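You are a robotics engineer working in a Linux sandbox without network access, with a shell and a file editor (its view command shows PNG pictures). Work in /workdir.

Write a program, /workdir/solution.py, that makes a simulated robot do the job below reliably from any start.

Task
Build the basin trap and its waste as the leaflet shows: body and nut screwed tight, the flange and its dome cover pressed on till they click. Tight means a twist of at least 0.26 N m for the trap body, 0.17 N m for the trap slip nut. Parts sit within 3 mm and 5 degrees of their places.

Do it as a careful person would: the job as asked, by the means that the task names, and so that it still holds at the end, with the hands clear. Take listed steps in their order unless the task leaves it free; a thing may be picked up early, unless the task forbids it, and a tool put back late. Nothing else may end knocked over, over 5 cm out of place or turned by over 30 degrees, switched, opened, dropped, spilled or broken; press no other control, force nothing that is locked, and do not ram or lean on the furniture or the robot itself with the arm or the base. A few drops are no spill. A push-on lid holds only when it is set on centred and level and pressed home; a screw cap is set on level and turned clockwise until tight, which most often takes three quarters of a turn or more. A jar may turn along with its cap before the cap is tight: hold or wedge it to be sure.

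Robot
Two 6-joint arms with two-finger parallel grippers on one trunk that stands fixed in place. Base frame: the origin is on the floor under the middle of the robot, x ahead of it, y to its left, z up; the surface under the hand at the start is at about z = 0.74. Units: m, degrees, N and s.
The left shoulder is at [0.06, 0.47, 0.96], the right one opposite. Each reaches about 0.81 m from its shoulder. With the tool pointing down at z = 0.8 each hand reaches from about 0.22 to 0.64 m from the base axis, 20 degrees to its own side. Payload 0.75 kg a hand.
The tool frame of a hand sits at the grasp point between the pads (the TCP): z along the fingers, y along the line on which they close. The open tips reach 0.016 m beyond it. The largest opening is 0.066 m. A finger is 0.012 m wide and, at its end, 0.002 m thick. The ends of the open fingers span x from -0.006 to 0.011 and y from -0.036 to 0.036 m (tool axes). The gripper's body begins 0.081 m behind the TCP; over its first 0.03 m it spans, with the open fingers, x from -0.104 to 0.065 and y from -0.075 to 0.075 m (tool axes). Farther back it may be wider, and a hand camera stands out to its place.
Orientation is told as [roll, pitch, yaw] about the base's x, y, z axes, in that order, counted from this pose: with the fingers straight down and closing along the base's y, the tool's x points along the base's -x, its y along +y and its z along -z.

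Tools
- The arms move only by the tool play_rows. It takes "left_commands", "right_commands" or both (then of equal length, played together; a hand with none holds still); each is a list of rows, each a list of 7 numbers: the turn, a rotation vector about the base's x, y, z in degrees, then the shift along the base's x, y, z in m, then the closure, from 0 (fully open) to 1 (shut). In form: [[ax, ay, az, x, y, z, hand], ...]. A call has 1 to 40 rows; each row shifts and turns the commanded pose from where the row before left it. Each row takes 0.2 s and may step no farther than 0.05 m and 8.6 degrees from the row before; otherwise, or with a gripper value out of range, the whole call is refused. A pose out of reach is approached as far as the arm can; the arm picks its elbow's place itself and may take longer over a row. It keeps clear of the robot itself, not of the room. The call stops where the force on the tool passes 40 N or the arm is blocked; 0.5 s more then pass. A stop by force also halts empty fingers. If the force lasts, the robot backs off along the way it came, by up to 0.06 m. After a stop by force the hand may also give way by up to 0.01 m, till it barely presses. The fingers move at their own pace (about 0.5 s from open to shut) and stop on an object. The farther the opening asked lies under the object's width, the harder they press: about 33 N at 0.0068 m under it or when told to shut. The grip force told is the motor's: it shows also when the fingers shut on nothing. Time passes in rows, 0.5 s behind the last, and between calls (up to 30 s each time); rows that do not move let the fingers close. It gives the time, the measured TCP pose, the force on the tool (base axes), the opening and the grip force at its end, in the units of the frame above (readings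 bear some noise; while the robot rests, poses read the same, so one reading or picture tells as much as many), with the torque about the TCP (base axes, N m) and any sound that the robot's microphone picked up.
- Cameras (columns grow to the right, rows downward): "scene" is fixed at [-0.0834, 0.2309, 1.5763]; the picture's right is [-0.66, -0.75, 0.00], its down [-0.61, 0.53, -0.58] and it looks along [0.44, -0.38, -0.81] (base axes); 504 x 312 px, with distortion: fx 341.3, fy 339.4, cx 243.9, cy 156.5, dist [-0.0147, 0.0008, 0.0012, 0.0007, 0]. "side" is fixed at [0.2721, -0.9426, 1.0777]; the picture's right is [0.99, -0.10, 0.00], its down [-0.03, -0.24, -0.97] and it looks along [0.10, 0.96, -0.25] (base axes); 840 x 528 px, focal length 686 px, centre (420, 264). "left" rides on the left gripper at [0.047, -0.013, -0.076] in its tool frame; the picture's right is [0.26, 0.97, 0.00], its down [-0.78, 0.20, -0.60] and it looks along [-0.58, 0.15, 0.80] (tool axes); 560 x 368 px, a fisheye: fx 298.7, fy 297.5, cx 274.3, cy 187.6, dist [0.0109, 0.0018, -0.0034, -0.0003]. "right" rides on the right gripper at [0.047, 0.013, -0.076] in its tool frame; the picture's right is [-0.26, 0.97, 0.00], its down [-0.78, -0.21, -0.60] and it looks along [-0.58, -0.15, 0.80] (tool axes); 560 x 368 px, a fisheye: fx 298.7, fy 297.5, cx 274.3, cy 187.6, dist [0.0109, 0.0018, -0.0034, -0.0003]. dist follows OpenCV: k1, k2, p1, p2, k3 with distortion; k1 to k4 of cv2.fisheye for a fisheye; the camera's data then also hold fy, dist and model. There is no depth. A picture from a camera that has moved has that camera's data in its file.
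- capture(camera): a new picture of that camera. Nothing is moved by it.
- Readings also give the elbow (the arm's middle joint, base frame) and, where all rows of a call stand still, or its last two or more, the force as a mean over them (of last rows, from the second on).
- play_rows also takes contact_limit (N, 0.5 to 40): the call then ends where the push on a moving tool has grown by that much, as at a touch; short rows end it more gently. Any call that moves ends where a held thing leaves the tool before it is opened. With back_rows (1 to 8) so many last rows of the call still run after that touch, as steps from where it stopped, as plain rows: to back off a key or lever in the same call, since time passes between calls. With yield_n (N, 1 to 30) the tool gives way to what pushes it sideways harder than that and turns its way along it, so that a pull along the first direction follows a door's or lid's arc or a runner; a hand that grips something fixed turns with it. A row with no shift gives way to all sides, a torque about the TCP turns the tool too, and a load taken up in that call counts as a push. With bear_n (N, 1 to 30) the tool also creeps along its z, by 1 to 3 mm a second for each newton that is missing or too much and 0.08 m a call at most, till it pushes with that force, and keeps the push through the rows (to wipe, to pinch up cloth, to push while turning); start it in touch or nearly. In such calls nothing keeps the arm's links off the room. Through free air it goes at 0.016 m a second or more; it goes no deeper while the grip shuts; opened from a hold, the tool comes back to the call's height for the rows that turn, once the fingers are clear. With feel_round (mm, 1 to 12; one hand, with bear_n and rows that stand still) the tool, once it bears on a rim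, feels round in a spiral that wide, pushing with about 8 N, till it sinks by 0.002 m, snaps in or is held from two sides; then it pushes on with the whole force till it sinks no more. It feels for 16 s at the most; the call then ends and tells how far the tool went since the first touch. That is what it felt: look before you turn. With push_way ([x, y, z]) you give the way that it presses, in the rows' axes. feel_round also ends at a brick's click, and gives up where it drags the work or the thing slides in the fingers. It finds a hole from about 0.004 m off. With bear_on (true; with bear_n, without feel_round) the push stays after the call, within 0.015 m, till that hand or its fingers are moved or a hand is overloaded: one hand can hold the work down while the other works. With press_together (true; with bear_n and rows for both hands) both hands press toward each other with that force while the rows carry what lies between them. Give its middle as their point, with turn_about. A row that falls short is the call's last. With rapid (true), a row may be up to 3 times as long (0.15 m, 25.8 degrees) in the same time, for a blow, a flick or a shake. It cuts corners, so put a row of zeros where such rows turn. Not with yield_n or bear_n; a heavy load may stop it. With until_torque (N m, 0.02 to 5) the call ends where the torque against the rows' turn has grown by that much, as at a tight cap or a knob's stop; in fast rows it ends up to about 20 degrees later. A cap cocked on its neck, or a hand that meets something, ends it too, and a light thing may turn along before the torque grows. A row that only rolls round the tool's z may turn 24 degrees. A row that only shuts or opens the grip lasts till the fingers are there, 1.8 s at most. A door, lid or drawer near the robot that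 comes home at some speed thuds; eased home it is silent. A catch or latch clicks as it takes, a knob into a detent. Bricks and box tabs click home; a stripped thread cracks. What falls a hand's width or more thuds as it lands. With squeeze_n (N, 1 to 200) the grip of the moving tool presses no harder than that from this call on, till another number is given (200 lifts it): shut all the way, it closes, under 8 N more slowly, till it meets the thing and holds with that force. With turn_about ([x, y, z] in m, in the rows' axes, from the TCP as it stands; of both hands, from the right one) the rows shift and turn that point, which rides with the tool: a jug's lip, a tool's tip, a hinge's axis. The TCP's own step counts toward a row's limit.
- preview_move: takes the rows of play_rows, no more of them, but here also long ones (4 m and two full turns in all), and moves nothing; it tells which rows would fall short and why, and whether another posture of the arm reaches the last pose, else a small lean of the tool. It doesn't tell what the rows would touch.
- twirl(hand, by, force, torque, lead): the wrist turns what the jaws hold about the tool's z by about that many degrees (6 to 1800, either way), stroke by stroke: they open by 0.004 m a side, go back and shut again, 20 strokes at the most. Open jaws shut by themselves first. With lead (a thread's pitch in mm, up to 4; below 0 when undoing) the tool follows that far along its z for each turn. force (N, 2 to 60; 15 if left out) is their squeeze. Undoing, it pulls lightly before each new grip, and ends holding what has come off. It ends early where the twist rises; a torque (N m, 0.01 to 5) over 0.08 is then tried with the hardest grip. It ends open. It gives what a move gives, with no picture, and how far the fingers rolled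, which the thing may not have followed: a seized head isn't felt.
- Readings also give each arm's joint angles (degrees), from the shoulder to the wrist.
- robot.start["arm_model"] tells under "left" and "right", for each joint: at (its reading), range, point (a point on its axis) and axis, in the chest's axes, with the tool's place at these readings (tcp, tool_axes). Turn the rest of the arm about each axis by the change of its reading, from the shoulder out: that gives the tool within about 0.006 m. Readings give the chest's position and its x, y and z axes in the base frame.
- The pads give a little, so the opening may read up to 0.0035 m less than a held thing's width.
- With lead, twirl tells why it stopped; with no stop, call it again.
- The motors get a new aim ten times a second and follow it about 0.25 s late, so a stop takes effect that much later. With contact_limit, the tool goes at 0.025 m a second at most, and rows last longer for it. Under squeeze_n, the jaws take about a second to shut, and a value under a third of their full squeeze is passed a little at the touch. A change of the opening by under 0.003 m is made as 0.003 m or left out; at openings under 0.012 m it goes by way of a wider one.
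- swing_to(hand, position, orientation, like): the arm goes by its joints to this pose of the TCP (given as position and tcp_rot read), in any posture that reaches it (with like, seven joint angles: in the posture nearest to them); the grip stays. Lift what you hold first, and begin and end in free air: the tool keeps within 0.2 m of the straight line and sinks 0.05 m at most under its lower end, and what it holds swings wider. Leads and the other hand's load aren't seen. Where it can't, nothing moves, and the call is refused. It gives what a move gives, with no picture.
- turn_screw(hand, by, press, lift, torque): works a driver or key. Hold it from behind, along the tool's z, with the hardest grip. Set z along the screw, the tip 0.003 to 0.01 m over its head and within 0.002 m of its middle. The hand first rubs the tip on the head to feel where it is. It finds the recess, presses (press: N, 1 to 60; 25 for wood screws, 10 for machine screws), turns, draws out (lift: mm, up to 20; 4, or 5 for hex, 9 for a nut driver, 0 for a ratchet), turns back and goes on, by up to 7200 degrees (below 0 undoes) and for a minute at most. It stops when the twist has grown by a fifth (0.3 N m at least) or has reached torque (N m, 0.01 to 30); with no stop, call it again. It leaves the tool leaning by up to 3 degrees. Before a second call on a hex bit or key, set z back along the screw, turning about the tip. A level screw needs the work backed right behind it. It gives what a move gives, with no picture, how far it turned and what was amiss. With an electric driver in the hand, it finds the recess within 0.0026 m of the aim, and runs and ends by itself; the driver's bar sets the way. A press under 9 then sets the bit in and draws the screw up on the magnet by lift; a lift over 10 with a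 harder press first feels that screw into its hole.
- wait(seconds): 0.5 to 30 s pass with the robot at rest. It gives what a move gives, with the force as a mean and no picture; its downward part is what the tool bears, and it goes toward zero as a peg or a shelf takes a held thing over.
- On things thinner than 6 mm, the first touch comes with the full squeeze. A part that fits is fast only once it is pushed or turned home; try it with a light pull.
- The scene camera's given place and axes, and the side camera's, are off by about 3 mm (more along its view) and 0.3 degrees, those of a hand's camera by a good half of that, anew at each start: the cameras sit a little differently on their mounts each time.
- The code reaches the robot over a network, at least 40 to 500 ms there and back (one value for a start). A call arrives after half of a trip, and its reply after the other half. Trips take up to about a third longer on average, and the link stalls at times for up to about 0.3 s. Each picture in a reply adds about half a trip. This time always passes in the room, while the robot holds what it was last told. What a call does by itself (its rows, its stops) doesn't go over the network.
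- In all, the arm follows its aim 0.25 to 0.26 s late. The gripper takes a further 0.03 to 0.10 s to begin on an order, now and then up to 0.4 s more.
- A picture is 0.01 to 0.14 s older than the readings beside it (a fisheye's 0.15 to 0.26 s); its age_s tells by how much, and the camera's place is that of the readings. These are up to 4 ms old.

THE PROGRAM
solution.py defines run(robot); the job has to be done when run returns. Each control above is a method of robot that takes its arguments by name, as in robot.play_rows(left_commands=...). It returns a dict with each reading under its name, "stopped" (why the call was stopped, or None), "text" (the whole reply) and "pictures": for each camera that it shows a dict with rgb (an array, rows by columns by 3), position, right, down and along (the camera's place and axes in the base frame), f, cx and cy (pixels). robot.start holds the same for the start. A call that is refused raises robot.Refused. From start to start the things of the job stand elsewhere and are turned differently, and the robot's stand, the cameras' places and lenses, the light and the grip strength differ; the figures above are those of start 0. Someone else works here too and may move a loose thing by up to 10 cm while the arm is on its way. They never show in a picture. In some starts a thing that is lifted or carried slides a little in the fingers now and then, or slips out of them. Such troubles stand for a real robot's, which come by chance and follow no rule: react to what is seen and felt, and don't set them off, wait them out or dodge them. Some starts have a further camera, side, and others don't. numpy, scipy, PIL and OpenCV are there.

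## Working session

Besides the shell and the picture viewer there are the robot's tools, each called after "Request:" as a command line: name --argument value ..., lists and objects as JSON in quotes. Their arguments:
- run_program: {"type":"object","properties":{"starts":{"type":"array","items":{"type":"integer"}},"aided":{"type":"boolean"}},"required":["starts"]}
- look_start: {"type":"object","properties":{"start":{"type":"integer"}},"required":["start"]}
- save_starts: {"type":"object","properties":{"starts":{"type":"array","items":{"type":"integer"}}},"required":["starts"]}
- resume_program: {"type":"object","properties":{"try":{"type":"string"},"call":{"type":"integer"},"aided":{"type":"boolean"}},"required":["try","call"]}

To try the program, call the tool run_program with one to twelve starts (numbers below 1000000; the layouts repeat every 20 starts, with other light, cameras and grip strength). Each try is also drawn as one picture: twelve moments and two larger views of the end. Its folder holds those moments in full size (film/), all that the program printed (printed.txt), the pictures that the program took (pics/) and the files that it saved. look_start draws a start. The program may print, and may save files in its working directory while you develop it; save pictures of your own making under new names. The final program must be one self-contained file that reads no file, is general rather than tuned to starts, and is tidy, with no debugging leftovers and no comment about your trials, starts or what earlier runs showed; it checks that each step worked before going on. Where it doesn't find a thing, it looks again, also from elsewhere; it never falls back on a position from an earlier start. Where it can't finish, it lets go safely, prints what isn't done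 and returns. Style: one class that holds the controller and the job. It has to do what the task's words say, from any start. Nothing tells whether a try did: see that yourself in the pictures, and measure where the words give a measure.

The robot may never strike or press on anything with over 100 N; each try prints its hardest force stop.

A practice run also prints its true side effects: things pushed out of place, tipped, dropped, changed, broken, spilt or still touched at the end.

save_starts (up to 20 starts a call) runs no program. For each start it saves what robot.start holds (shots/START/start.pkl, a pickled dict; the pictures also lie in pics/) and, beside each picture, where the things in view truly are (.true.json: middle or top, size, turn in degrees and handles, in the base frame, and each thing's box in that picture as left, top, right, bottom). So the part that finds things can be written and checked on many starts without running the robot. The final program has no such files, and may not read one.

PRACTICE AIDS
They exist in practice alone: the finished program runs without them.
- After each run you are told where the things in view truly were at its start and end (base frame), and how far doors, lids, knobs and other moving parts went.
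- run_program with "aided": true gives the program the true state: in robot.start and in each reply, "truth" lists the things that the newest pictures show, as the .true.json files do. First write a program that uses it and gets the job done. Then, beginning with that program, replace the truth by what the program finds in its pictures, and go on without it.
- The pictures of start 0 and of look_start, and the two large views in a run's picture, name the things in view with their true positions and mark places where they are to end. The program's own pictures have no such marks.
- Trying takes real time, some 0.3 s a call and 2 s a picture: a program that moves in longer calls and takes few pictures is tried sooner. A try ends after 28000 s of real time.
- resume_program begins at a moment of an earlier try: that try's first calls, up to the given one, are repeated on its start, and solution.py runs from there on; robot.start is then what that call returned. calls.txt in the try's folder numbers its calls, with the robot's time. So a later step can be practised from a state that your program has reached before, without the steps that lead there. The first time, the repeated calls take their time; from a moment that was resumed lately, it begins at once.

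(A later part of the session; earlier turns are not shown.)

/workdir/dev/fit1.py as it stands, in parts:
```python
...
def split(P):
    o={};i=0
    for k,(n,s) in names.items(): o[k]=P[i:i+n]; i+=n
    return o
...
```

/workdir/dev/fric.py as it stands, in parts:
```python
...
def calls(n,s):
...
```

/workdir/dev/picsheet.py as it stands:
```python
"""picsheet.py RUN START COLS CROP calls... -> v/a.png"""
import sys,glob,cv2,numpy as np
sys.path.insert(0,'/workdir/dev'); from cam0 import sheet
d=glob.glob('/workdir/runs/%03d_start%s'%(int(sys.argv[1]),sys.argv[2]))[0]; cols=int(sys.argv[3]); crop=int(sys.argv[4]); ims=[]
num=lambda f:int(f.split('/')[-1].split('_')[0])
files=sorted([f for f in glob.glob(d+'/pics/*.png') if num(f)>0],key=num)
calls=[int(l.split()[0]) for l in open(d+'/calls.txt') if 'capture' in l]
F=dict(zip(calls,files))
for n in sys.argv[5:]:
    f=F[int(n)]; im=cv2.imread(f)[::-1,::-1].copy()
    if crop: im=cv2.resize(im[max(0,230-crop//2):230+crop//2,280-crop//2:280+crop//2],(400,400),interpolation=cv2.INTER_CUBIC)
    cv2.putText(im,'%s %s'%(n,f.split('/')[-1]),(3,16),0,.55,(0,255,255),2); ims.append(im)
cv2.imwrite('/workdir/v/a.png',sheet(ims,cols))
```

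```bash
cd /workdir && grep -n -A60 "=== STEP body" runs/064_start246/printed.txt | grep -E "sight|dipped|lowered|STEP" | cut -c1-200; echo; awk '/=== STEP/{s=$NF} s=="body" && /sight|dipped|lowered|STEP|stroke|SETB|regrip|lifted/' runs/064_start246/printed.txt runs/064_start247/printed.txt | cut -c1-190
```

```text
107:[196 465s] === STEP body
137-[224 534s]   lowered: left [-0.4, 0.8, 1.9] in 4 push 3.0 F [-0.4, 0.1, 2.2]
153-[252 593s] sight: off axis [0.3, 5.4] z 62.9 tilt [ 1.  -4.3] base tilt [0. 0.] stack moved [0.2, -0.3] agree 0.20
155-[256 598s] sight: off axis [3.0, 3.1] z 56.2 tilt [ 0.9 -1.8] base tilt [0. 0.] stack moved [-3.1, -1.1] agree 0.07
156-[260 606s]   dipped in 3 off [0.2, 0.2, -0.7] F [-0.5, 1.5, -1.1]
157-[264 612s]   lowered: left [-0.6, -0.2, 0.8] in 4 push 9.0 F [-0.6, 0.2, 6.4]
159-[266 612s] sight: off axis [-2.9, 3.1] z 49.3 tilt [-0.2 -0.6] base tilt [0. 0.] stack moved [2.0, -2.5] agree 0.16
161-[270 617s] sight: off axis [-2.7, 2.8] z 54.0 tilt [0.2 0.4] base tilt [0. 0.] stack moved [2.2, -4.0] agree 0.07
162-[275 626s]   dipped in 3 off [-0.0, -0.2, -0.3] F [-2.7, 4.6, -2.8]
163-[279 633s]   lowered: left [0.0, -0.2, 0.8] in 4 push 9.0 F [-1.8, 1.3, 3.7]
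165-[281 633s] sight: off axis [-3.2, 3.3] z 49.3 tilt [-0.2 -0.1] base tilt [0. 0.] stack moved [3.0, -3.3] agree 0.15
167-[285 638s] sight: off axis [-1.2, 2.8] z 56.3 tilt [-0.2  0.3] base tilt [0. 0.] stack moved [1.9, -4.2] agree 0.05

[196 465s] === STEP body
[224 534s]   lowered: left [-0.4, 0.8, 1.9] in 4 push 3.0 F [-0.4, 0.1, 2.2]
[252 593s] sight: off axis [0.3, 5.4] z 62.9 tilt [ 1.  -4.3] base tilt [0. 0.] stack moved [0.2, -0.3] agree 0.20
[256 598s] sight: off axis [3.0, 3.1] z 56.2 tilt [ 0.9 -1.8] base tilt [0. 0.] stack moved [-3.1, -1.1] agree 0.07
[260 606s]   dipped in 3 off [0.2, 0.2, -0.7] F [-0.5, 1.5, -1.1]
[264 612s]   lowered: left [-0.6, -0.2, 0.8] in 4 push 9.0 F [-0.6, 0.2, 6.4]
[266 612s] sight: off axis [-2.9, 3.1] z 49.3 tilt [-0.2 -0.6] base tilt [0. 0.] stack moved [2.0, -2.5] agree 0.16
[270 617s] sight: off axis [-2.7, 2.8] z 54.0 tilt [0.2 0.4] base tilt [0. 0.] stack moved [2.2, -4.0] agree 0.07
[275 626s]   dipped in 3 off [-0.0, -0.2, -0.3] F [-2.7, 4.6, -2.8]
[279 633s]   lowered: left [0.0, -0.2, 0.8] in 4 push 9.0 F [-1.8, 1.3, 3.7]
[281 633s] sight: off axis [-3.2, 3.3] z 49.3 tilt [-0.2 -0.1] base tilt [0. 0.] stack moved [3.0, -3.3] agree 0.15
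[285 638s] sight: off axis [-1.2, 2.8] z 56.3 tilt [-0.2  0.3] base tilt [0. 0.] stack moved [1.9, -4.2] agree 0.05
[288 644s]   dipped in 2 off [0.0, -0.3, 0.6] F [-1.7, 1.8, -2.5]
[292 650s]   lowered: left [0.4, -0.9, 0.6] in 4 push 3.0 F [-1.2, 0.6, 0.3]
[294 650s] sight: off axis [-2.4, 2.5] z 49.1 tilt [ 0.1 -0.7] base tilt [0. 0.] stack moved [2.5, -2.7] agree 0.17
[298 655s] sight: off axis [-2.5, 2.1] z 54.0 tilt [-0.2  0.2] base tilt [0. 0.] stack moved [3.2, -3.6] agree 0.08
[308 673s]   dipped in 9 off [-0.1, 0.6, -0.6] F [0.7, -1.5, -2.4]
[309 674s]   lowered: left [0.2, -0.4, 0.5] in 1 push 0.0 F [3.5, -5.0, 0.3]
[311 674s] sight: off axis [-2.5, 2.0] z 49.1 tilt [-0.1  0.1] base tilt [0. 0.] stack moved [2.6, -2.3] agree 0.17
[315 679s] sight: off axis [-1.8, 2.1] z 55.1 tilt [-0.   0.2] base tilt [0. 0.] stack moved [2.3, -3.0] agree 0.06
[320 688s]   dipped in 4 off [-0.4, 0.3, 0.7] F [-2.5, 5.7, -2.6]
[326 699s]   lowered: left [-0.4, 0.3, 0.6] in 6 push 9.0 F [3.2, -3.4, 7.0]
[328 699s] sight: off axis [-2.4, 1.7] z 49.1 tilt [ 0.1 -0.3] base tilt [0. 0.] stack moved [0.7, -0.9] agree 0.18
[331 701s] sight: off axis [-1.8, 1.6] z 56.2 tilt [-0.  -0.1] base tilt [0. 0.] stack moved [1.7, -2.8] agree 0.06
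[335 709s]   dipped in 3 off [-1.1, 0.6, -0.6] F [-1.8, 3.4, -2.5]
[339 716s]   lowered: left [0.1, -0.4, 0.3] in 4 push 9.0 F [0.8, -1.5, 5.5]
[341 716s] sight: off axis [-1.4, 0.9] z 48.6 tilt [0.1 0. ] base tilt [0. 0.] stack moved [0.8, -1.9] agree 0.18
[350 747s] stroke left q5 162..-151 18:0.06/0.3/z136.7 18:-0.02/0.0/z136.5 18:-0.02/0.0/z136.2 18:0.07/0.2/z135.6 18:0.02/0.1/z135.3 18:0.01/0.1/z134.8 18:0.02/0.2/z134.4
[363 771s] regrip body at [-92.5, 44.6, 46.2] tilt 0.4 stack moved [1.0, 0.1] agree 0.18  | true mid [-78.0, 41.0, 88.0] tilt 1 z [46.0, 129.0]
[370 790s] stroke left q5 158..-157 18:0.08/0.4/z130.5 18:0.03/0.2/z130.0 18:0.00/0.2/z129.6 18:-0.01/0.1/z129.2 18:0.03/0.3/z128.8 18:0.00/0.2/z128.4 18:0.02/0.2/z128.1
[383 815s] regrip body at [-91.9, 45.0, 43.9] tilt 0.1 stack moved [-0.5, 2.1] agree 0.19  | true mid [-80.0, 52.0, 85.0] tilt 1 z [43.0, 127.0]
[390 834s] stroke left q5 158..-156 18:0.03/0.2/z129.7 18:0.05/0.0/z129.3 18:-0.01/0.1/z128.7 18:0.08/0.1/z128.3 18:0.00/0.0/z127.7 18:0.06/0.1/z127.6 18:0.05/0.1/z126.8
[404 863s] regrip body at [-92.5, 47.3, 41.4] tilt 0.4 stack moved [-2.0, 2.8] agree 0.18  | true mid [-89.0, 60.0, 82.0] tilt 0 z [41.0, 124.0]
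[405 866s] lifted bowl at [-93.4, 49.9, 52.9] tilt 0.0 gap 39.5
[482 963s]   lowered: left [-0.9, 1.2, 0.2] in 4 push 0.0 F [0.1, 0.7, -1.8]
[214 537s] === STEP body
[240 607s] sight: off axis [-2.6, 1.5] z 63.8 tilt [ 0.8 -0.2] base tilt [0. 0.] stack moved [0.1, -0.7] agree 0.19
[244 612s] sight: off axis [-1.3, 3.8] z 57.2 tilt [-0.4 -0.1] base tilt [0. 0.] stack moved [3.2, -1.9] agree 0.11
[250 624s]   dipped in 2 off [1.0, 2.2, 6.8] F [0.6, 1.6, 12.7]
[254 633s]   lowered: left [0.0, 0.2, 7.7] in 4 push 9.0 F [-2.3, -0.8, 14.5]
[256 633s] sight: off axis [1.3, 2.9] z 50.0 tilt [-2.1 -1.7] base tilt [0. 0.] stack moved [2.8, 0.6] agree 0.13
[260 638s] sight: off axis [1.3, 0.4] z 53.5 tilt [1.9 0.9] base tilt [0. 0.] stack moved [0.1, -0.0] agree 0.07
[275 666s]   dipped in 11 off [1.0, -1.4, -1.1] F [0.5, 1.4, 2.2]
[275 666s]   lowered: left [1.9, -1.6, 0.4] in 0 push 0 F [0.5, 1.4, 2.2]
[277 666s] sight: off axis [-0.4, -0.2] z 49.0 tilt [ 0.5 -0.2] base tilt [0. 0.] stack moved [2.1, -1.1] agree 0.18
[285 694s] stroke right q5 -150..160 18:0.02/0.1/z141.9 18:0.06/0.1/z141.0 18:0.09/0.1/z140.7 18:0.03/0.0/z140.4 18:0.03/0.1/z139.7 18:0.06/0.0/z139.3 18:0.04/0.0/z139.2
[299 724s] regrip body at [-105.6, -66.4, 46.3] tilt 0.1 stack moved [-0.6, -1.6] agree 0.19  | true mid [-113.0, -55.0, 88.0] tilt 0 z [46.0, 129.0]
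[306 743s] stroke right q5 -160..155 18:0.05/0.0/z131.4 18:0.01/0.1/z131.0 18:0.05/0.2/z130.2 18:0.03/0.1/z129.8 18:0.02/0.2/z129.5 18:0.03/0.3/z129.2 18:0.07/0.3/z128.8
[319 770s] regrip body at [-105.8, -67.1, 44.0] tilt 0.1 stack moved [0.0, -1.4] agree 0.18  | true mid [-118.0, -64.0, 85.0] tilt 0 z [44.0, 127.0]
[326 790s] stroke right q5 -160..155 18:0.06/0.5/z129.4 18:0.07/0.2/z129.2 18:0.00/0.1/z128.9 18:-0.02/0.1/z128.4 18:0.02/0.4/z127.8 18:0.00/0.3/z127.4 18:0.10/0.3/z126.9
[339 816s] regrip body at [-104.6, -67.1, 41.2] tilt 0.4 stack moved [1.7, -0.4] agree 0.18  | true mid [-116.0, -76.0, 83.0] tilt 0 z [42.0, 124.0]
[340 819s] lifted bowl at [-103.8, -67.7, 51.1] tilt 0.0 gap 40.1
[343 827s] SETBACK the lifted stack is not where it should be ['build_in', 'build_in', 'screw', 'tighten', 'tighten', 'brace', 'brace']
Setback: the lifted stack is not where it should be
[358 860s]   lowered: left [-1.6, -0.3, -0.4] in 6 push 3.0 F [0.7, -0.7, -0.5]
[399 991s] === STEP body
[415 1035s] regrip body at [-107.0, -70.6, 41.5] tilt 0.2 stack moved [-0.0, -0.6] agree 0.13  | true mid [-117.0, -80.0, 83.0] tilt 0 z [42.0, 125.0]
[416 1038s] lifted bowl at [-106.4, -72.0, 53.6] tilt 0.0 gap 40.1
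[524 1173s]   lowered: left [-0.6, -0.6, -1.7] in 3 push 0.0 F [1.6, 0.2, 0.0]
```

```bash
cd /workdir && python - <<'E'
# find the recovery in 253: look for first long look_round after step start -> swing + captures
import re
L=[l.split() for l in open('runs/066_start253/calls.txt')]
print(' '.join('%s%s'%(l[0],{'capture':'c','swing_to':'S'}.get(l[3],'')) for l in L if l[3]!='play_rows'))
E
ls runs/066_start253/film
```

```text
1S 2S 4c 6c 8c 10c 12c 14c 17c 19c 21c 23c 25c 27c 30c 32c 34c 36c 39c 41c 43S 45c 47c 49c 51c 53c 55c 57S 60c 63c 74c 76c 86c 89S 92c 98c 110S 112c 114c 116c 118c 120c 122c 124S 126c 128c 130c 132c 134c 136c 138S 141c 147c 163c 166c 167c 168c 172c 173c 193c 194c 197c 198c 207c 208c 211c 212c 225c 226c 231c 233c 235S 237S 239c 269c 271c 275S 278c 281c 290c 292c 303c 305S 308c 312c 320c 324c 325c 326c 329c 330c 343c 344c 346S 360c 380c 400c 411c 510S 519c 522c 525S 528S 531c 534c 543c 546c 547c 548c 552c 553c 564c 565c 570c 572c 575S 579c 583c 589c 593c 594c 595c 597c 598c 609c 610c 615c 617c 619S 621S 623c 650c 652c 656S 659c 662c 671c 674c 675c 676c 679c 680c 693c 694c 699c 701c 704S 708c 712c 721c 724c 725c 726c 729c 730c 738c 739c 744c 746c 749S 753c 773c 793c 813c 823c 937S 946c 948c 953S 956c 959c 968c 971c 972c 973c 976c 977c 987c 988c 993c 995c 997S 999S 1001c 1021S 1024c 1027c 1036c 1039c 1040c 1041c 1044c 1045c 1060c 1061c 1066c 1068c 1070S 1074c 1078c 1084c 1087c 1088c 1089c 1092c 1093c 1109c 1110c 1115c 1117c 1120S 1123c 1136S
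00_0s.png
01_51s.png
02_106s.png
03_193s.png
04_311s.png
05_491s.png
06_804s.png
07_990s.png
08_1224s.png
09_1513s.png
10_1864s.png
11_2193s.png
```

View /workdir/runs/066_start253/film.png

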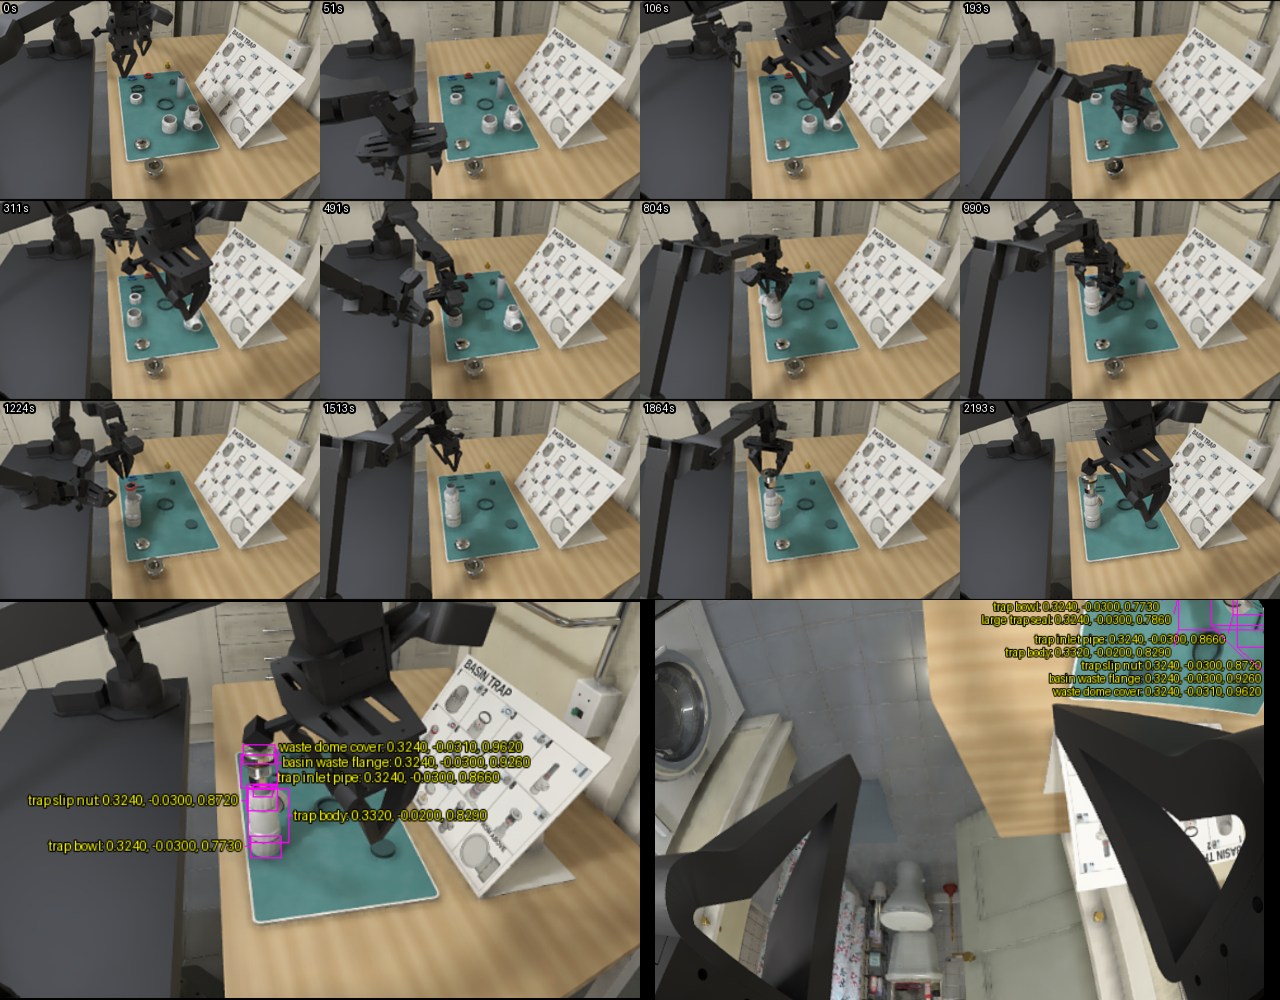

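```bash
cd /workdir && sed -n 86,112p runs/066_start253/calls.txt | tr '\n' ';'; python dev/picsheet.py 66 253 3 0 86 92 98 112 141 147; for s in 258 259; do python - $s <<'E'
import sys
L=[l.split() for l in open('runs/066_start%s/calls.txt'%sys.argv[1])]
print(sys.argv[1],' '.join('%s%s'%(l[0],{'capture':'c','swing_to':'S'}.get(l[3],'')) for l in L if l[3]!='play_rows'))
E
done
```

```text
86 225.8 s capture;87 234.8 s play_rows;88 236.5 s play_rows;89 237.4 s swing_to;90 241.9 s play_rows;91 242.8 s play_rows;92 242.9 s capture;93 246.8 s play_rows;94 248.7 s play_rows;95 250.5 s play_rows;96 252.4 s play_rows;97 254.3 s play_rows;98 254.4 s capture;99 255.7 s play_rows;100 257.7 s play_rows;101 259.8 s play_rows;102 261.5 s play_rows;103 262.3 s play_rows;104 263.4 s play_rows;105 264.5 s play_rows;106 266.3 s play_rows;107 267.4 s play_rows;108 276.1 s play_rows;109 277.0 s play_rows;110 277.9 s swing_to;111 283.0 s play_rows;112 283.1 s capture;258 1S 2S 4c 6c 8c 10c 12c 14c 17c 19c 21c 23c 25c 27c 30c 32c 34c 36c 39c 41c 43S 45c 47c 49c 51c 53c 55c 57S 60c 64c 74c 76c 86c 89S 92c 96c 104c 107c 108c 109c 112c 113c 120c 121c 124c 125c 132c 133c 136c 137c 143c 144c 149c 151c 154S 158c 182c 184c 187S 189S 191c 213c 215c 218S 222c 225c 233c 236c 246c 248S 251c 259c 261c 263c 265c 267c 269c 271S 273c 275c 277c 279c 281c 283c 285S 288c 291c 297c 301c 302c 303c 305c 306c 320c 321c 334S 338c 358c 379c 405S 407c 409c 411c 413c 415c 417c 419S 421c 423c 425c 427c 429c 431c 433S 435c 437c 440c 442c 445c 447S 449c 451S 452c 454c 457c 467c 566S 577c 580c 582S 586c 588c 596c 599c 600c 601c 604c 605c 621c 622c 627c 629c 633S 636c 639c 645c 648c 649c 650c 653c 654c 671c 672c 677c 679c 681S 685c 687c 696c 699c 700c 701c 704c 705c 713c 714c 719c 721c 724S 726S 729c 731c 740c 744c 745c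 746c 748c 749c 763c 764c 769c 771c 774S 778c 798c 815c 833c 842c 958S 970c 972c 975S 979c 982c 988c 991c 992c 993c 995c 996c 1014c 1015c 1020c 1022c 1026S 1028c 1046S 1049c 1052c 1061c 1064c 1065c 1066c 1069c 1070c 1080c 1081c 1086c 1088c 1090S 1093c 1112c 1114c 1116S 1118S 1121c 1124c 1133c 1136c 1137c 1138c 1140c 1141c 1158c 1159c 1164c 1166c 1171S 1173c 1190S
259 1S 2S 4c 6c 8c 10c 12c 14c 17c 19c 21c 23c 25c 27c 30c 32c 34c 36c 39c 41c 43S 45c 47c 49c 51c 53c 55c 57S 60c 63c 72c 74c 86c 89S 92c 95c 103c 111S 113c 115c 117c 119c 121c 123c 125S 127c 129c 131c 133c 135c 137c 139S 142c 145c 152c 154c 165c 168S 171c 173c 187c 190c 191c 192c 197c 198c 204c 205c 208c 209c 221c 222c 227c 229c 231S 234c 259c 261c 264S 266S 268c 290c 292c 296S 300c 304c 313c 316c 327c 330S 334c 338c 347c 350c 361c 364S 367c 371c 381c 384c 385c 386c 390c 391c 405c 406c 420S 424c 445c 467c 476c 602S 614c 616c 619S 623c 626c 632c 635S 637c 638c 639c 642c 643c 664c 665c 670c 672S 674c 677S 681c 685c 699c 702c 703c 704c 707c 708c 719c 720c 725c 727c 729S 731S 734c 737c 746c 749c 750c 751c 754c 755c 769c 770c 775c 777c 780S 784c 787c 797c 800c 801c 802c 805c 806c 823c 824c 828c 829c 843c 844c 847c 848c 861c 862c 867c 869c 872S 875c 896c 917c 937c 948c 1056S 1070c 1072c 1075S 1079c 1083c 1092c 1095c 1096c 1097c 1100c 1101c 1112c 1113c 1118c 1120c 1124S 1127c 1148S 1151c 1155c 1163c 1166c 1167c 1168c 1170c 1171c 1192c 1193c 1198c 1200c 1202S 1206c 1209c 1218c 1221c 1222c 1223c 1225c 1226c 1241c 1242c 1247c 1249c 1253S 1255c 1274S
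```

View /workdir/v/a.png

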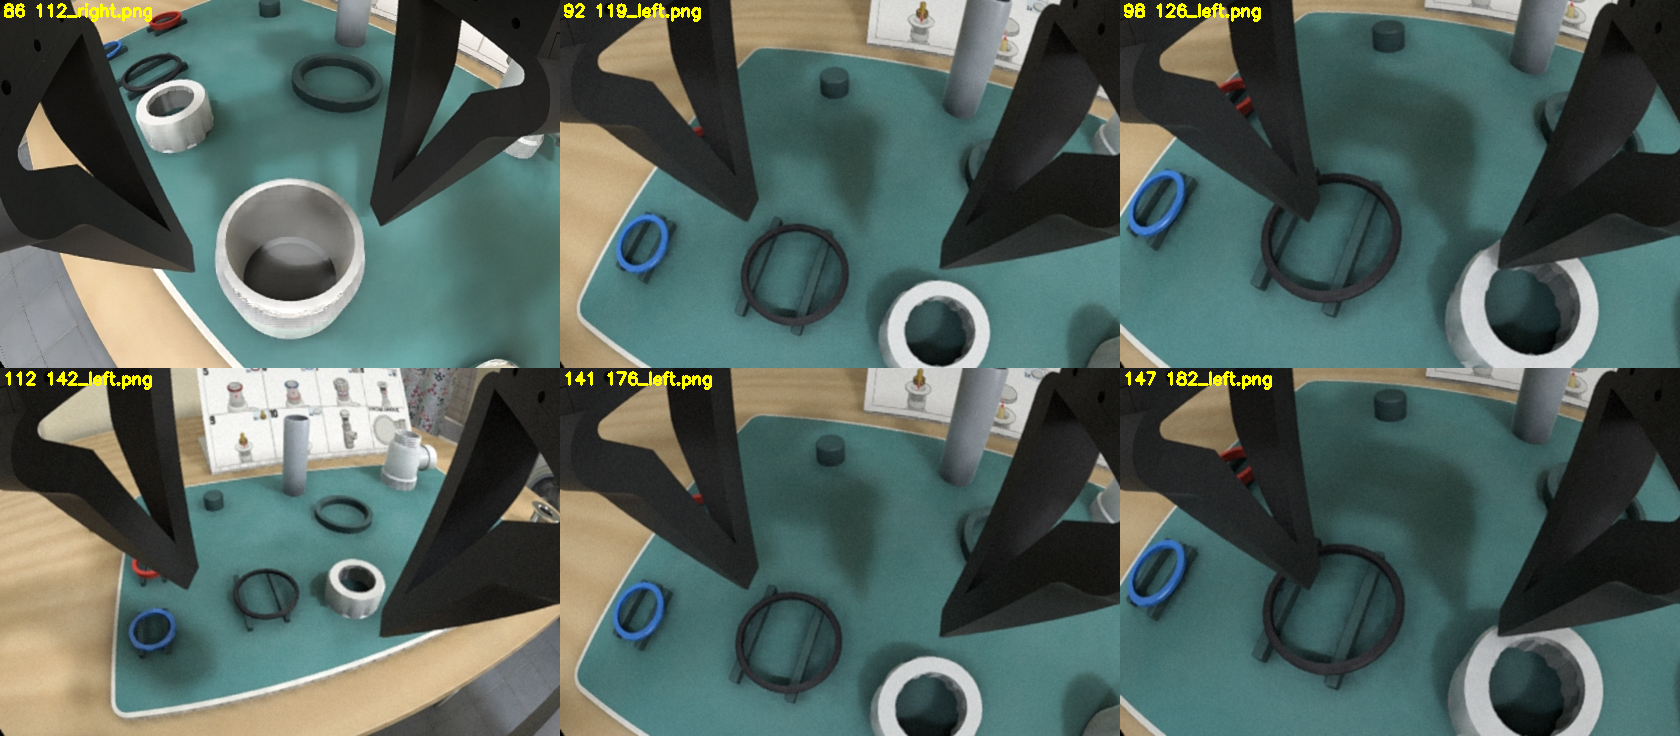

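```bash
cd /workdir && cat src/d_shapes.py src/f_finding.py
```

```text
# ------------------------------------------------------------------ shapes

def lathe(tubes, rims=(), frame=np.eye(4)):
    """A round piece, given in mm: tubes as (bore, radius, foot, top), visible rims as (radius, height)."""
    return SimpleNamespace(tubes=np.array(tubes) * MM, rims=np.reshape(rims, (-1, 2)) * MM, frame=frame)


# Each part's frame lies in the middle of its foot, with z up as the part is built in.
SHAPES = {
    "bowl": [lathe([(0, 28.2, 0, 4), (21.1, 28.2, 4, 36.5), (21.1, 24.5, 36.5, 50)],
                   [(21.1, 50), (24.6, 49.9), (28.1, 36.5), (27.9, 0.7)])],
    "seal": [lathe([(24.7, 28.6, 0, 4)], [(24.9, 3.8), (28.5, 3.4), (24.8, 0.5), (28.3, 0.4)])],
    "body": [lathe([(24.7, 29.2, 0, 15), (17.6, 25.9, 15, 64), (17.6, 23.3, 64, 67), (17.6, 20.3, 67, 82)],
                   [(17.6, 81.9), (20.5, 81.9), (20, 68.3), (29.1, 15), (29.2, 0.3), (24.7, 0)]),
             lathe([(14.5, 17.9, 18, 39), (15.2, 21.6, 39, 55.5)], [(21.1, 39), (20.4, 55.4), (15.2, 55.6)],
                   pose([0, 0, 0.042], turn(Y * 90)))],
    "pipe": [lathe([(13.7, 16, 0, 105)], [(13.7, 105), (16, 105), (13.7, 0), (16, 0)])],
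    "washer": [lathe([(16.2, 19.3, 0, 3.5), (16.2, 20, 3.5, 7)], [(16.1, 7), (20.1, 6.8), (16.2, 0.3), (19, 0.2)])],
    "ring": [lathe([(16.3, 20.3, 0, 3)], [(16.3, 3), (20.3, 2.8), (16.3, 0), (20.3, 0.2)])],
    "nut": [lathe([(21, 25.5, 0, 21), (16.4, 24.4, 21, 24)], [(16.4, 24), (24.2, 24), (25.5, 0), (21, 0)])],
    "flange": [lathe([(16.3, 18.8, 0, 20), (10.3, 17, 16.5, 22), (13.8, 20, 18, 43), (15.9, 29.2, 43, 46)],
                     [(28.4, 45.9), (16, 46), (13.8, 43.2), (29, 43.2), (13.8, 22), (10.3, 22), (10.3, 16.5),
                      (20.2, 18.3), (18.8, 0), (16.3, 0)])],
    "basket": [lathe([(0, 13, 0, 2), (11.6, 13, 2, 14), (0, 5.8, 2, 38)],
                     [(13, 0.6), (13, 14), (11.6, 14), (5.5, 38.1)])],
    "dome": [lathe([(0, 25.9, 0, 8.3), (0, 20, 8.3, 12), (0, 10, 12, 15)], [(25.9, 8.3), (25.8, 0)])],
    "nest": [lathe([(29.5, 37, 0, 9)], [(29.5, 9), (37, 9), (37, 0)])],
    "stub": [lathe([(0, 22, 0, 10)], [(22, 10), (22, 0)])],
    "peg": [lathe([(0, 12, 0, 18)], [(12, 18), (12, 0)])],
    "long rails": [lathe([(0, 3.5, -32, 32)], frame=pose([0, y, 0.0035], turn(Y * 90))) for y in (-0.0145, 0.0145)],
    "short rails": [lathe([(0, 3.5, -24, 24)], frame=pose([0, y, 0.0035], turn(Y * 90))) for y in (-0.0105, 0.0105)],
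}


def circle(count):
    turns = np.linspace(0, 2 * np.pi, count, endpoint=False)
    return np.column_stack([np.cos(turns), np.sin(turns), 0 * turns])


def pieces(parts):
    """Each round piece of some parts, with its pose."""
    return [(piece, part.pose @ piece.frame) for part in parts for piece in part.pieces]


def edges_of(part, eye, spacing):
    """Points on a part's rims and on the sides of its walls as seen from an eye, and their ways along."""
    points, ways = [], []
    for piece, frame in pieces([part]):
        own_points, own_ways = [], []
        for radius, height in piece.rims:
            spokes = circle(int(6.3 * radius / spacing) + 4)
            own_points.append(spokes * radius + Z * height)
            own_ways.append(np.cross(Z, spokes))
        toward = carry(inverse(frame), eye) * [1, 1, 0]
        for _, radius, foot, top in piece.tubes:
            share = min(radius / np.linalg.norm(toward), 1)
            heights = np.arange(foot + spacing / 2, top - spacing / 2, spacing / np.sqrt(1.05 - share**2))
            for side in (-1, 1):
                spoke = share * unit(toward) + side * np.sqrt(1 - share**2) * np.cross(Z, unit(toward))
                own_points.append(spoke * radius + np.outer(heights, Z))
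                own_ways.append(np.outer(heights * 0 + 1, Z))
        points.append(carry(frame, np.vstack(own_points)))
        ways.append(np.vstack(own_ways) @ frame[:3, :3].T)
    return np.vstack(points), np.vstack(ways)


def hidden(points, eye, parts, skin=0.7 * MM):
    """Which points these parts hide from an eye."""
    result = np.zeros(len(points), bool)
    for piece, frame in pieces(parts):
        start = carry(inverse(frame), points)
        way = carry(inverse(frame), eye) - start + 1e-9
        bore, radius, foot, top = piece.tubes.T[..., None]
        ends = np.clip(np.sort([(foot + skin / 2 - start[:, 2]) / way[:, 2],
                                (top - skin / 2 - start[:, 2]) / way[:, 2]], 0), 0, 1)
        nearest = np.clip(-np.sum(start[:, :2] * way[:, :2], 1) / np.sum(way[:, :2]**2, 1), *ends)
        off = np.linalg.norm(start[:, :2] + np.array([*ends, nearest])[..., None] * way[:, :2], axis=-1)
        result |= ((ends[1] > ends[0]) & (off[2] < radius - skin) & (off.max(0) > bore + skin)).any(0)
    return result


def distance_to(points, parts):
    """Signed distance of points from the nearest of some parts, their bores counted as filled."""
    result = np.full(len(points), 1.0)
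    for piece, frame in pieces(parts):
        local = carry(inverse(frame), points)
        _, radius, foot, top = piece.tubes.T[..., None]
        out = np.hypot(local[:, 0], local[:, 1]) - radius
        over = np.maximum(foot - local[:, 2], local[:, 2] - top)
        apart = np.hypot(np.maximum(out, 0), np.maximum(over, 0)) + np.minimum(np.maximum(out, over), 0)
        result = np.minimum(result, apart.min(0))
    return result


def solid(points, part):
    """Which points, told in a part's own frame, lie in its walls."""
    result = np.zeros(len(points), bool)
    for piece in part.pieces:
        x, y, z = carry(inverse(piece.frame), points).T
        bore, radius, foot, top = piece.tubes.T[..., None]
        result |= ((np.hypot(x, y) > bore) & (np.hypot(x, y) < radius) & (z > foot) & (z < top)).any(0)
    return result


def new_part(name, place=np.eye(4), shape=None):
    """A part's record: its pose, its round pieces, points all over its outside and how it is handled."""
    shape = shape or SHAPES[name]
    skin = [carry(piece.frame, circle(16) * radius + Z * height)
            for piece in shape for _, radius, foot, top in piece.tubes
            for height in np.linspace(foot, top, int((top - foot) / 0.02) + 2)]
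    return SimpleNamespace(name=name, pose=place, pieces=shape, skin=np.vstack(skin),
                           height=shape[0].tubes[:, 3].max(), how=RECIPES.get(name))


def joined(parts):
    """Several parts taken as one, in the frame of the first."""
    first = parts[0]
    return new_part(first.name, first.pose, [
        SimpleNamespace(tubes=piece.tubes, rims=piece.rims, frame=inverse(first.pose) @ frame)
        for piece, frame in pieces(parts)])


def move_along(parts, place):
    """Give the first of some parts a new pose, and take the others with it."""
    change = place @ np.linalg.inv(parts[0].pose)
    for part in parts:
        part.pose = change @ part.pose


def middle_of(part):
    return carry(part.pose, Z * part.height / 2)


def highest_foot(part):
    """Height of the highest point of a part's foot."""
    return part.pose[2, 3] + part.pieces[0].tubes[0, 1] * np.hypot(*part.pose[:2, 2])


def floor_under(points):
    """Height of the board or table under points."""
    return np.where(beyond_board(points) < 0.006, 0.0, TABLE)


def off_leaflet(points, leaflet):
    """Signed distance of points from the leaflet and its stand; the frame lies at its foot."""
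    x, y, z = carry(inverse(leaflet), points).T
    return np.max([0.5 * (z - TABLE) - 0.866 * x, abs(y) - 0.215, z - 0.26], 0)


def off_platform(points):
    """Signed distance of points in the robot's frame from the slab that bears its arms."""
    return np.maximum(points[:, 0] - 0.215, points[:, 2] - 0.835)


# ------------------------------------------------------------------ the gripper

# Cuts through a finger, in mm: z, from x, to x, and how far its inner and outer faces lie outside the gap.
FINGER = np.array([(16, -3, 10, 0, 2), (0, -8, 12, 1, 11), (-20, -17, 16, 2.5, 22), (-35, -23, 19, 3.5, 27),
                   (-45, -27, 25, 4, 29), (-52, -27, 26, 4.5, 29), (-72, -21, 17, 5, 28)]) * MM
# Its rail, motor, wrist and two cameras, as boxes between two corners.
HOUSING = np.array([[(-26, -77, -98), (18, 77, -72)], [(-42, -22, -135), (12, 22, -84)],
                    [(-42, -28, -215), (25, 28, -135)], [(-118, -32, -139), (-58, 32, -95)],
                    [(16, -24, -92), (65, 24, -70)]]) * MM


def finger_cuts(gap, side):
    """Corners of the cuts through one finger."""
    return np.stack([np.column_stack([FINGER[:, x], side * (gap / 2 + FINGER[:, y]), FINGER[:, 0]])
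                     for x, y in ((1, 3), (2, 3), (2, 4), (1, 4))], 1)


def finger_mask(shot, tool, gap):
    """The pixels of a shot that a hand's fingers cover."""
    mask = np.zeros(shot.image.shape[:2], np.uint8)
    for side in (-1, 1):
        cuts = finger_cuts(gap, side)
        cuts = np.linspace(cuts, np.roll(cuts, 1, 1), 6).swapaxes(0, 1).reshape(len(cuts), -1, 3)
        pixels = project(shot, carry(tool, cuts)).astype(np.int32)
        for pair in zip(pixels, pixels[1:]):
            cv2.fillConvexPoly(mask, cv2.convexHull(np.vstack(pair)), 1)
    return mask


def hand_cloud():
    """Points all over the shut hand, and for each the side to which it goes as the hand opens."""
    points, sides = [], []
    for side in (-1, 1):
        cuts = finger_cuts(0, side)
        cuts = np.linspace(cuts, np.roll(cuts, 1, 1), 3, endpoint=False)
        points.append(np.linspace(cuts[:, :-1], cuts[:, 1:], 3, endpoint=False).reshape(-1, 3))
        sides += [side] * len(points[-1])
    for low, high in HOUSING:
        grid = np.stack(np.meshgrid(*[np.linspace(a, b, int((b - a) / 0.025) + 2) for a, b in zip(low, high)]), -1)
        points.append(grid[((grid == low) | (grid == high)).any(-1)])
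        sides += [0] * len(points[-1])
    return np.vstack(points), np.outer(sides, Y)


HAND_POINTS, HAND_SIDES = hand_cloud()
# Away from the fingertips the hand's shape is known less well, so it keeps more room there.
HAND_MARGIN = np.clip(-0.1 * HAND_POINTS[:, 2], 0, 0.008)


def hand_points(tool, gap):
    return carry(tool, HAND_POINTS + HAND_SIDES * gap / 2)


# ------------------------------------------------------------------ finding things on the table

GREY, BLACK, RED, BLUE, YELLOW, WOOD, CHROME = range(7)
HUES = {"seal": BLACK, "washer": RED, "ring": BLUE, "basket": YELLOW, "flange": CHROME, "dome": CHROME}
# How far a part's axis is tipped when it lies on its side.
LYING = {"bowl": 90, "body": 94, "pipe": 90, "nut": 90, "flange": 78, "basket": 100}
# How far the body is tipped toward its spout when that props it up by the foot, bears it alone,
# or props it up by the neck.
PROPPED = (38, 90, 152)
COMPACT = ("flange", "dome", "basket")
SEARCH_ORDER = ("washer", "ring", "body", "bowl", "nut", "pipe", "basket", "seal", "flange", "dome")
CELL = 0.004
FIELD = np.stack(np.meshgrid(np.arange(-0.28, 0.34, CELL), np.arange(-0.54, 0.54, CELL),
                             np.arange(0.002, 0.116, CELL), indexing="ij"), -1)


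def tints(image):
    """Red and blue against green, and brightness, all as logarithms."""
    red, green, blue = np.moveaxis(np.log(image + 8), -1, 0)
    return np.stack([red - green, blue - green, green], -1)


def white_balance(shots):
    """What tints a camera gives to a middle grey, judged by the board and the table."""
    spots = FIELD[::3, ::3, 0]
    colours = np.vstack([sample(shot.image, project(shot, spots)) for shot in shots])
    out = np.vstack([beyond_board(spots)] * len(shots))
    teal = np.median(tints(colours[is_teal(colours) & (out < 0)]), 0)
    wood = np.median(tints(colours[is_wood(colours) & (out > 0.01) & (out < 0.12)]), 0)
    return (teal + wood) / 2 + [0.11, 0.12, 0]


def hues_of(shot):
    """How much each pixel looks like each hue, from 0 to 1."""
    red, blue, light = np.moveaxis(tints(shot.image) - shot.balance, -1, 0)

    def above(value, limit, width):
        return np.clip(0.5 + (value - limit) / width, 0, 1)

    plain = above(red, -0.2, 0.1) * above(-red, -0.3, 0.1)
    pale = plain * above(blue, -0.17, 0.08) * above(-blue, -0.2, 0.1)
    black = above(-light, 0.55, 0.4) * above(-abs(red), -0.3, 0.1)
    busy = cv2.GaussianBlur(abs(light - cv2.GaussianBlur(light, (0, 0), 3)), (0, 0), 2)
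    chrome = np.maximum(above(busy, 0.045, 0.06) * above(red, -0.2, 0.15), pale) * (1 - black)
    return np.stack([pale, black, above(red - abs(blue), 0.3, 0.3), above(blue, 0.2, 0.15), above(-blue, 0.7, 0.3),
                     plain * above(-blue, 0.17, 0.08), chrome], -1).astype(np.float32)


def hues_at(points, shots):
    """The mean hues that the shots show at a table of points."""
    sums = np.zeros((*points.shape[:2], CHROME + 2), np.float32)
    for shot in shots:
        hues = np.dstack([hues_of(shot), np.ones_like(shot.free)]) * shot.free[..., None]
        for first in range(0, len(points), 20):
            sums[first:first + 20] += sample(hues, project(shot, points[first:first + 20]))
    return sums[..., :-1] / (sums[..., -1:] + 0.3)


def find_leaflet(shots):
    """Pose of the middle of the leaflet's foot: paper lies inside its outline, wood before and beside it."""
    slope = np.array([0.5, 0, 0.866])
    rims = [(Y * y, slope, -X) for y in np.linspace(-0.2, 0.2, 9)]
    rims += [(side * 0.21 * Y + slope * up, -side * Y, side * Y) for side in (-1, 1) for up in (0.01, 0.03, 0.06)]
    paper, bare = (np.array([rim[0] + TABLE * Z + reach * rim[way] for rim in rims for reach in (0.005, 0.02)])
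                   for way in (1, 2))
    rng, best = np.random.default_rng(0), np.array([0.22, 0, 0])
    for scale in (1, 0.3, 0.1):
        tries = best + scale * rng.uniform(-1, 1, (1000, 3)) * [0.07, 0.25, 14]
        poses = [pose([x, y, 0], turn(Z * yaw)) for x, y, yaw in tries]
        grey = hues_at(np.array([carry(place, np.vstack([paper, bare])) for place in poses]), shots)[..., GREY]
        choice = np.argmax(grey[:, :len(paper)].mean(1) - grey[:, len(paper):].mean(1))
        best = tries[choice]
    return poses[choice]


def rested(part, rotation):
    """The pose in which a part so turned rests on the level zero, with its middle over the origin."""
    middle = rotation[:, 2] * part.height / 2
    return pose([-middle[0], -middle[1], -(part.skin @ rotation[2]).min()], rotation)


def stances(part):
    """The poses in which a part may stand, on its foot or on its head, lean or lie."""
    spouted = len(part.pieces) > 1
    yaws = [turn(Z * yaw) for yaw in range(0, 360, 15)]
    rotations = yaws[:1] + [turn(X * 180)] * (part.name in ("bowl", "nut", "flange"))
    if spouted:
        rotations = [yaw @ turn(Y * tip) for tip in (0, *PROPPED, 180) for yaw in yaws]
    if part.name in LYING:
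        tips = [LYING[part.name], -LYING[part.name]][:1 + spouted]
        rotations += [yaw @ turn(X * tip) for tip in tips for yaw in yaws]
    if part.name in COMPACT:
        rotations += [yaw @ turn(X * 16) for yaw in yaws[::3]]
    poses = [rested(part, rotation) for rotation in rotations]
    return poses + [shifted(poses[0], Z * RAILS)] * int(part.height < 0.01)


def hull_of(shots, leaflet):
    """The hues that all shots agree on in each cell over the table, and where a thing may lie."""
    points = FIELD + Z * floor_under(FIELD)[..., None]
    hull = hues_at(points.reshape(len(points), -1, 3), shots).reshape(*points.shape[:3], -1)**2
    ground = points[:, :, 0]
    top = (hull[:, :, 0, WOOD] > 0.4) | (beyond_board(ground) < 0.02)
    labels = cv2.connectedComponents(cv2.erode(top.astype(np.uint8), np.ones((3, 3))))[1]
    table = labels == np.median(labels[beyond_board(ground) < 0])
    outline = cv2.convexHull(cv2.findNonZero(table.astype(np.uint8)))
    table = cv2.erode(cv2.fillConvexPoly(np.zeros(table.shape, np.uint8), outline, 1), np.ones((9, 9))) > 0
    views = sum(sample(shot.free, project(shot, ground)) * (np.linalg.norm(ground - shot.camera[:3, 3], axis=-1) < 0.6)
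                for shot in shots)
    seen = views > (beyond_board(ground) > 0.06)
    return hull, table & seen & (off_leaflet(ground.reshape(-1, 3), leaflet).reshape(table.shape) > 0.01)


def filling(part):
    """Points in a part's walls, and points a little outside it, in its own frame."""
    cloud = np.random.default_rng(0).uniform(part.skin.min(0) - 0.01, part.skin.max(0) + 0.01, (6000, 3))
    depth = distance_to(cloud, [new_part(part.name, shape=part.pieces)])
    return cloud[solid(cloud, part)][:120], cloud[(depth > 0.004) & (depth < 0.009)][:120]


def guess_by_shape(part, filled, vacant):
    """The likeliest poses of a part: its hue fills it there, and ends round it."""
    cells = np.argwhere(vacant & (cv2.dilate(filled[..., 1:8].max(-1), np.ones((7, 7))) > 0.25))
    strides, values, poses = np.array([filled[0].size, filled.shape[2], 1]), filled.ravel(), stances(part)
    scores, fillings = np.zeros((len(poses), len(cells))), filling(part)
    for row, place in zip(scores, poses):
        for points, weight in zip(fillings, (1, -0.6)):
            steps = np.rint((carry(place, points) - FIELD[0, 0, 0] * Z) / CELL).astype(int)
            steps = steps[(steps[:, 2] >= 0) & (steps[:, 2] < filled.shape[2])]
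            row += weight * values.take((cells @ strides[:2])[:, None] + steps @ strides, mode="clip").mean(1)
    found, marks = [], np.array([place[:3, :3] @ [0.5 * (len(part.pieces) > 1), 0, 1] for place in poses])
    spots = FIELD[cells[:, 0], cells[:, 1], 0] * [1, 1, 0]
    while len(found) < 18 and scores.max(initial=0) > 0.06:
        row, cell = np.unravel_index(scores.argmax(), scores.shape)
        found.append(shifted(poses[row], spots[cell] + Z * floor_under(spots[cell])))
        near = np.linalg.norm(spots - spots[cell], axis=1) < (0.035 if part.height > 0.01 else 0.01)
        scores[np.ix_(np.linalg.norm(marks - marks[row], axis=1) < 0.6, near)] = -1
        scores[abs(marks[:, 2] - marks[row, 2]) < 0.5] -= 0.05 * near
    return found


def guess_by_spot(part, filled, vacant):
    """Every stance of a part at each of the spots where its hue is thickest. Chrome may show
    its outline only, so rings are filled in, and then lines are wiped out."""
    layer = filled[..., 1:int(part.height / CELL)].mean(-1)
    radius = part.pieces[0].tubes[:, 1].max() / CELL
    for operation, size in ((cv2.MORPH_CLOSE, 1.4), (cv2.MORPH_OPEN, 1.2)):
        disc = cv2.getStructuringElement(cv2.MORPH_ELLIPSE, (int(size * radius) | 1,) * 2)
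        layer = cv2.morphologyEx(layer, operation, disc)
    blur = 0.65 * part.pieces[0].tubes[0, 1] / CELL
    heap = cv2.GaussianBlur(layer, (0, 0), blur) - cv2.GaussianBlur(layer, (0, 0), 2.5 * blur)
    peaks = vacant & (heap == cv2.dilate(heap, np.ones((7, 7))))
    peaks &= heap > 0.2 * heap[peaks].max(initial=0.01)
    spots = FIELD[:, :, 0][peaks][np.argsort(-heap[peaks])[:5]] * [1, 1, 0]
    return [shifted(place, spot + Z * floor_under(spot)) for spot in spots for place in stances(part)]


def sliding(part, shift, twist):
    """Freedom to slide about on the table and to turn there."""
    round_and_upright = len(part.pieces) == 1 and abs(part.pose[2, 2]) > 0.999
    return play_of(part, [shift, shift, 0], [0, 0, 0 if round_and_upright else twist])


def tumbling(part, shift, tip):
    """Freedom to shift and to tip any way."""
    return play_of(part, [shift] * 3, [tip, tip, tip * (len(part.pieces) > 1)], part.pose[:3, :3])


def rests(part):
    """How a nearly upright part may rest where it is: level on the board, the rails or the table,
    or leaning over the board's edge."""
    middle, radius = middle_of(part) * [1, 1, 0], part.pieces[0].tubes[0, 1]
    out, outward = slopes(beyond_board, middle, [MM] * 3)
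    out, level = out - BOARD_RIM, turn_onto(part.pose[:3, 2], Z) @ part.pose[:3, :3]
    foot_out = out - part.height / 8
    lean = np.degrees(np.arcsin(-TABLE / (radius + np.clip(foot_out, 0, radius))))
    options = [(out < 0.004, level, 0), (out < 0 and part.height < 0.01, level, RAILS),
               (out > radius - 0.006, level, TABLE),
               (-0.006 < foot_out < radius + 0.006, turn(np.cross(Z, outward) * lean) @ level, TABLE)]
    return [shifted(rested(part, rotation), middle + Z * height) for possible, rotation, height in options if possible]


def come_to_rest(part, shots, others):
    """Fit a loose part freely, then as it may rest there, which is likelier; return the best fit's worth."""
    seek(part, shots, others, tumbling(part, 2, 8), 12)
    propped = part.name == "body" and abs(angle(part.pose[:3, 2], Z) - PROPPED[0]) < 17
    if propped:
        find_spout(part, shots, others)
    polish([(part, tumbling(part, 2, 5))], shots, others)
    upright = angle(part.pose[:3, 2], Z) < 45 and not propped
    trials = [(agreement(part, shots, others) - upright * (0.12 if part.name == "dome" else 0.05), part.pose)]
    for part.pose in rests(part) * upright:
        seek(part, shots, others, sliding(part, 6, 3), 14)
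        polish([(part, play_of(part, [2, 2, 0.5], [0, 0, 3 * (part.name == "body")]))], shots, others)
        trials.append((agreement(part, shots, others), part.pose))
    worth, part.pose = max(trials, key=lambda trial: trial[0])
    return worth


def nearest_shots(shots, point, count=6):
    """The nearest of the shots that have a point in view."""
    showing = [shot for shot in shots if sample(shot.free, project(shot, point[None, None])).any()]
    return sorted(showing, key=lambda shot: np.linalg.norm(shot.camera[:3, 3] - point))[:count]


def agreement(part, shots, others):
    """How much better the part's edges lie on seen edges than they would by chance."""
    return seek(part, shots, others, sliding(part, 0.01, 0.01), 8)


def find_spout(body, shots, others):
    """Turn the body about its axis to where its spout is seen best."""
    start, trials = body.pose, []
    for yaw in range(0, 360, 15):
        body.pose = start @ pose(rotation=turn(Z * yaw))
        score = seek(body, shots, others, play_of(body, [1, 1, 3], [0, 0, 9], start[:3, :3]), 14)
        trials.append((score + 0.01 * (yaw == 0), body.pose))
    body.pose = pose(start[:3, 3], max(trials, key=lambda trial: trial[0])[1][:3, :3])


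def is_seen(part, shots, others):
    """Whether the shots show a part's edges, and its colour if it has one, where it is thought to be."""
    hue, shares = HUES.get(part.name, CHROME), []
    points = carry(part.pose, filling(part)[0])
    for shot in shots * (hue != CHROME):
        pixels = project(shot, points[None])
        shown = (sample(shot.free, pixels)[0] > 0) & ~hidden(points, shot.camera[:3, 3], others)
        shares.extend(sample(hues_of(shot), pixels)[0, shown, hue])
    return agreement(part, shots, others) > 0.05 and (len(shares) < 10 or np.mean(shares) > 0.25)


def find_part(part, guesses, shots, filled, others, leaflet):
    """Fit a part from some guessed poses and leave it at the best; return what that fit is worth."""
    trials, results = [], [(0.0, part.pose)]
    for part.pose in guesses:
        near = nearest_shots(shots, middle_of(part))
        trials.append((seek(part, near, others, sliding(part, 10, 14), 16), part.pose, near))
    for _, part.pose, near in sorted(trials, key=lambda trial: -trial[0])[:7]:
        seek(part, near, others, tumbling(part, 4, 14), 12)
        worth, inside = come_to_rest(part, near, others), carry(part.pose, filling(part)[0])
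        cells = np.rint((inside - FIELD[0, 0, 0] - np.outer(floor_under(inside), Z)) / CELL).astype(int)
        hue = filled[tuple(np.clip(cells, 0, np.array(filled.shape) - 1).T)].mean()
        overlap = np.mean(np.minimum(distance_to(inside, others), off_leaflet(inside, leaflet)) < -2 * MM)
        stray = max(beyond_board(middle_of(part)) - 0.1, 0)
        worth += 0.1 * hue + 0.02 * max(part.pose[2, 2], -0.5) - 0.5 * overlap - 0.3 * stray
        results.append((worth * (1 if len(near) > 1 else 0.7), part.pose))
    worth, part.pose = max(results, key=lambda result: result[0])
    return worth
```

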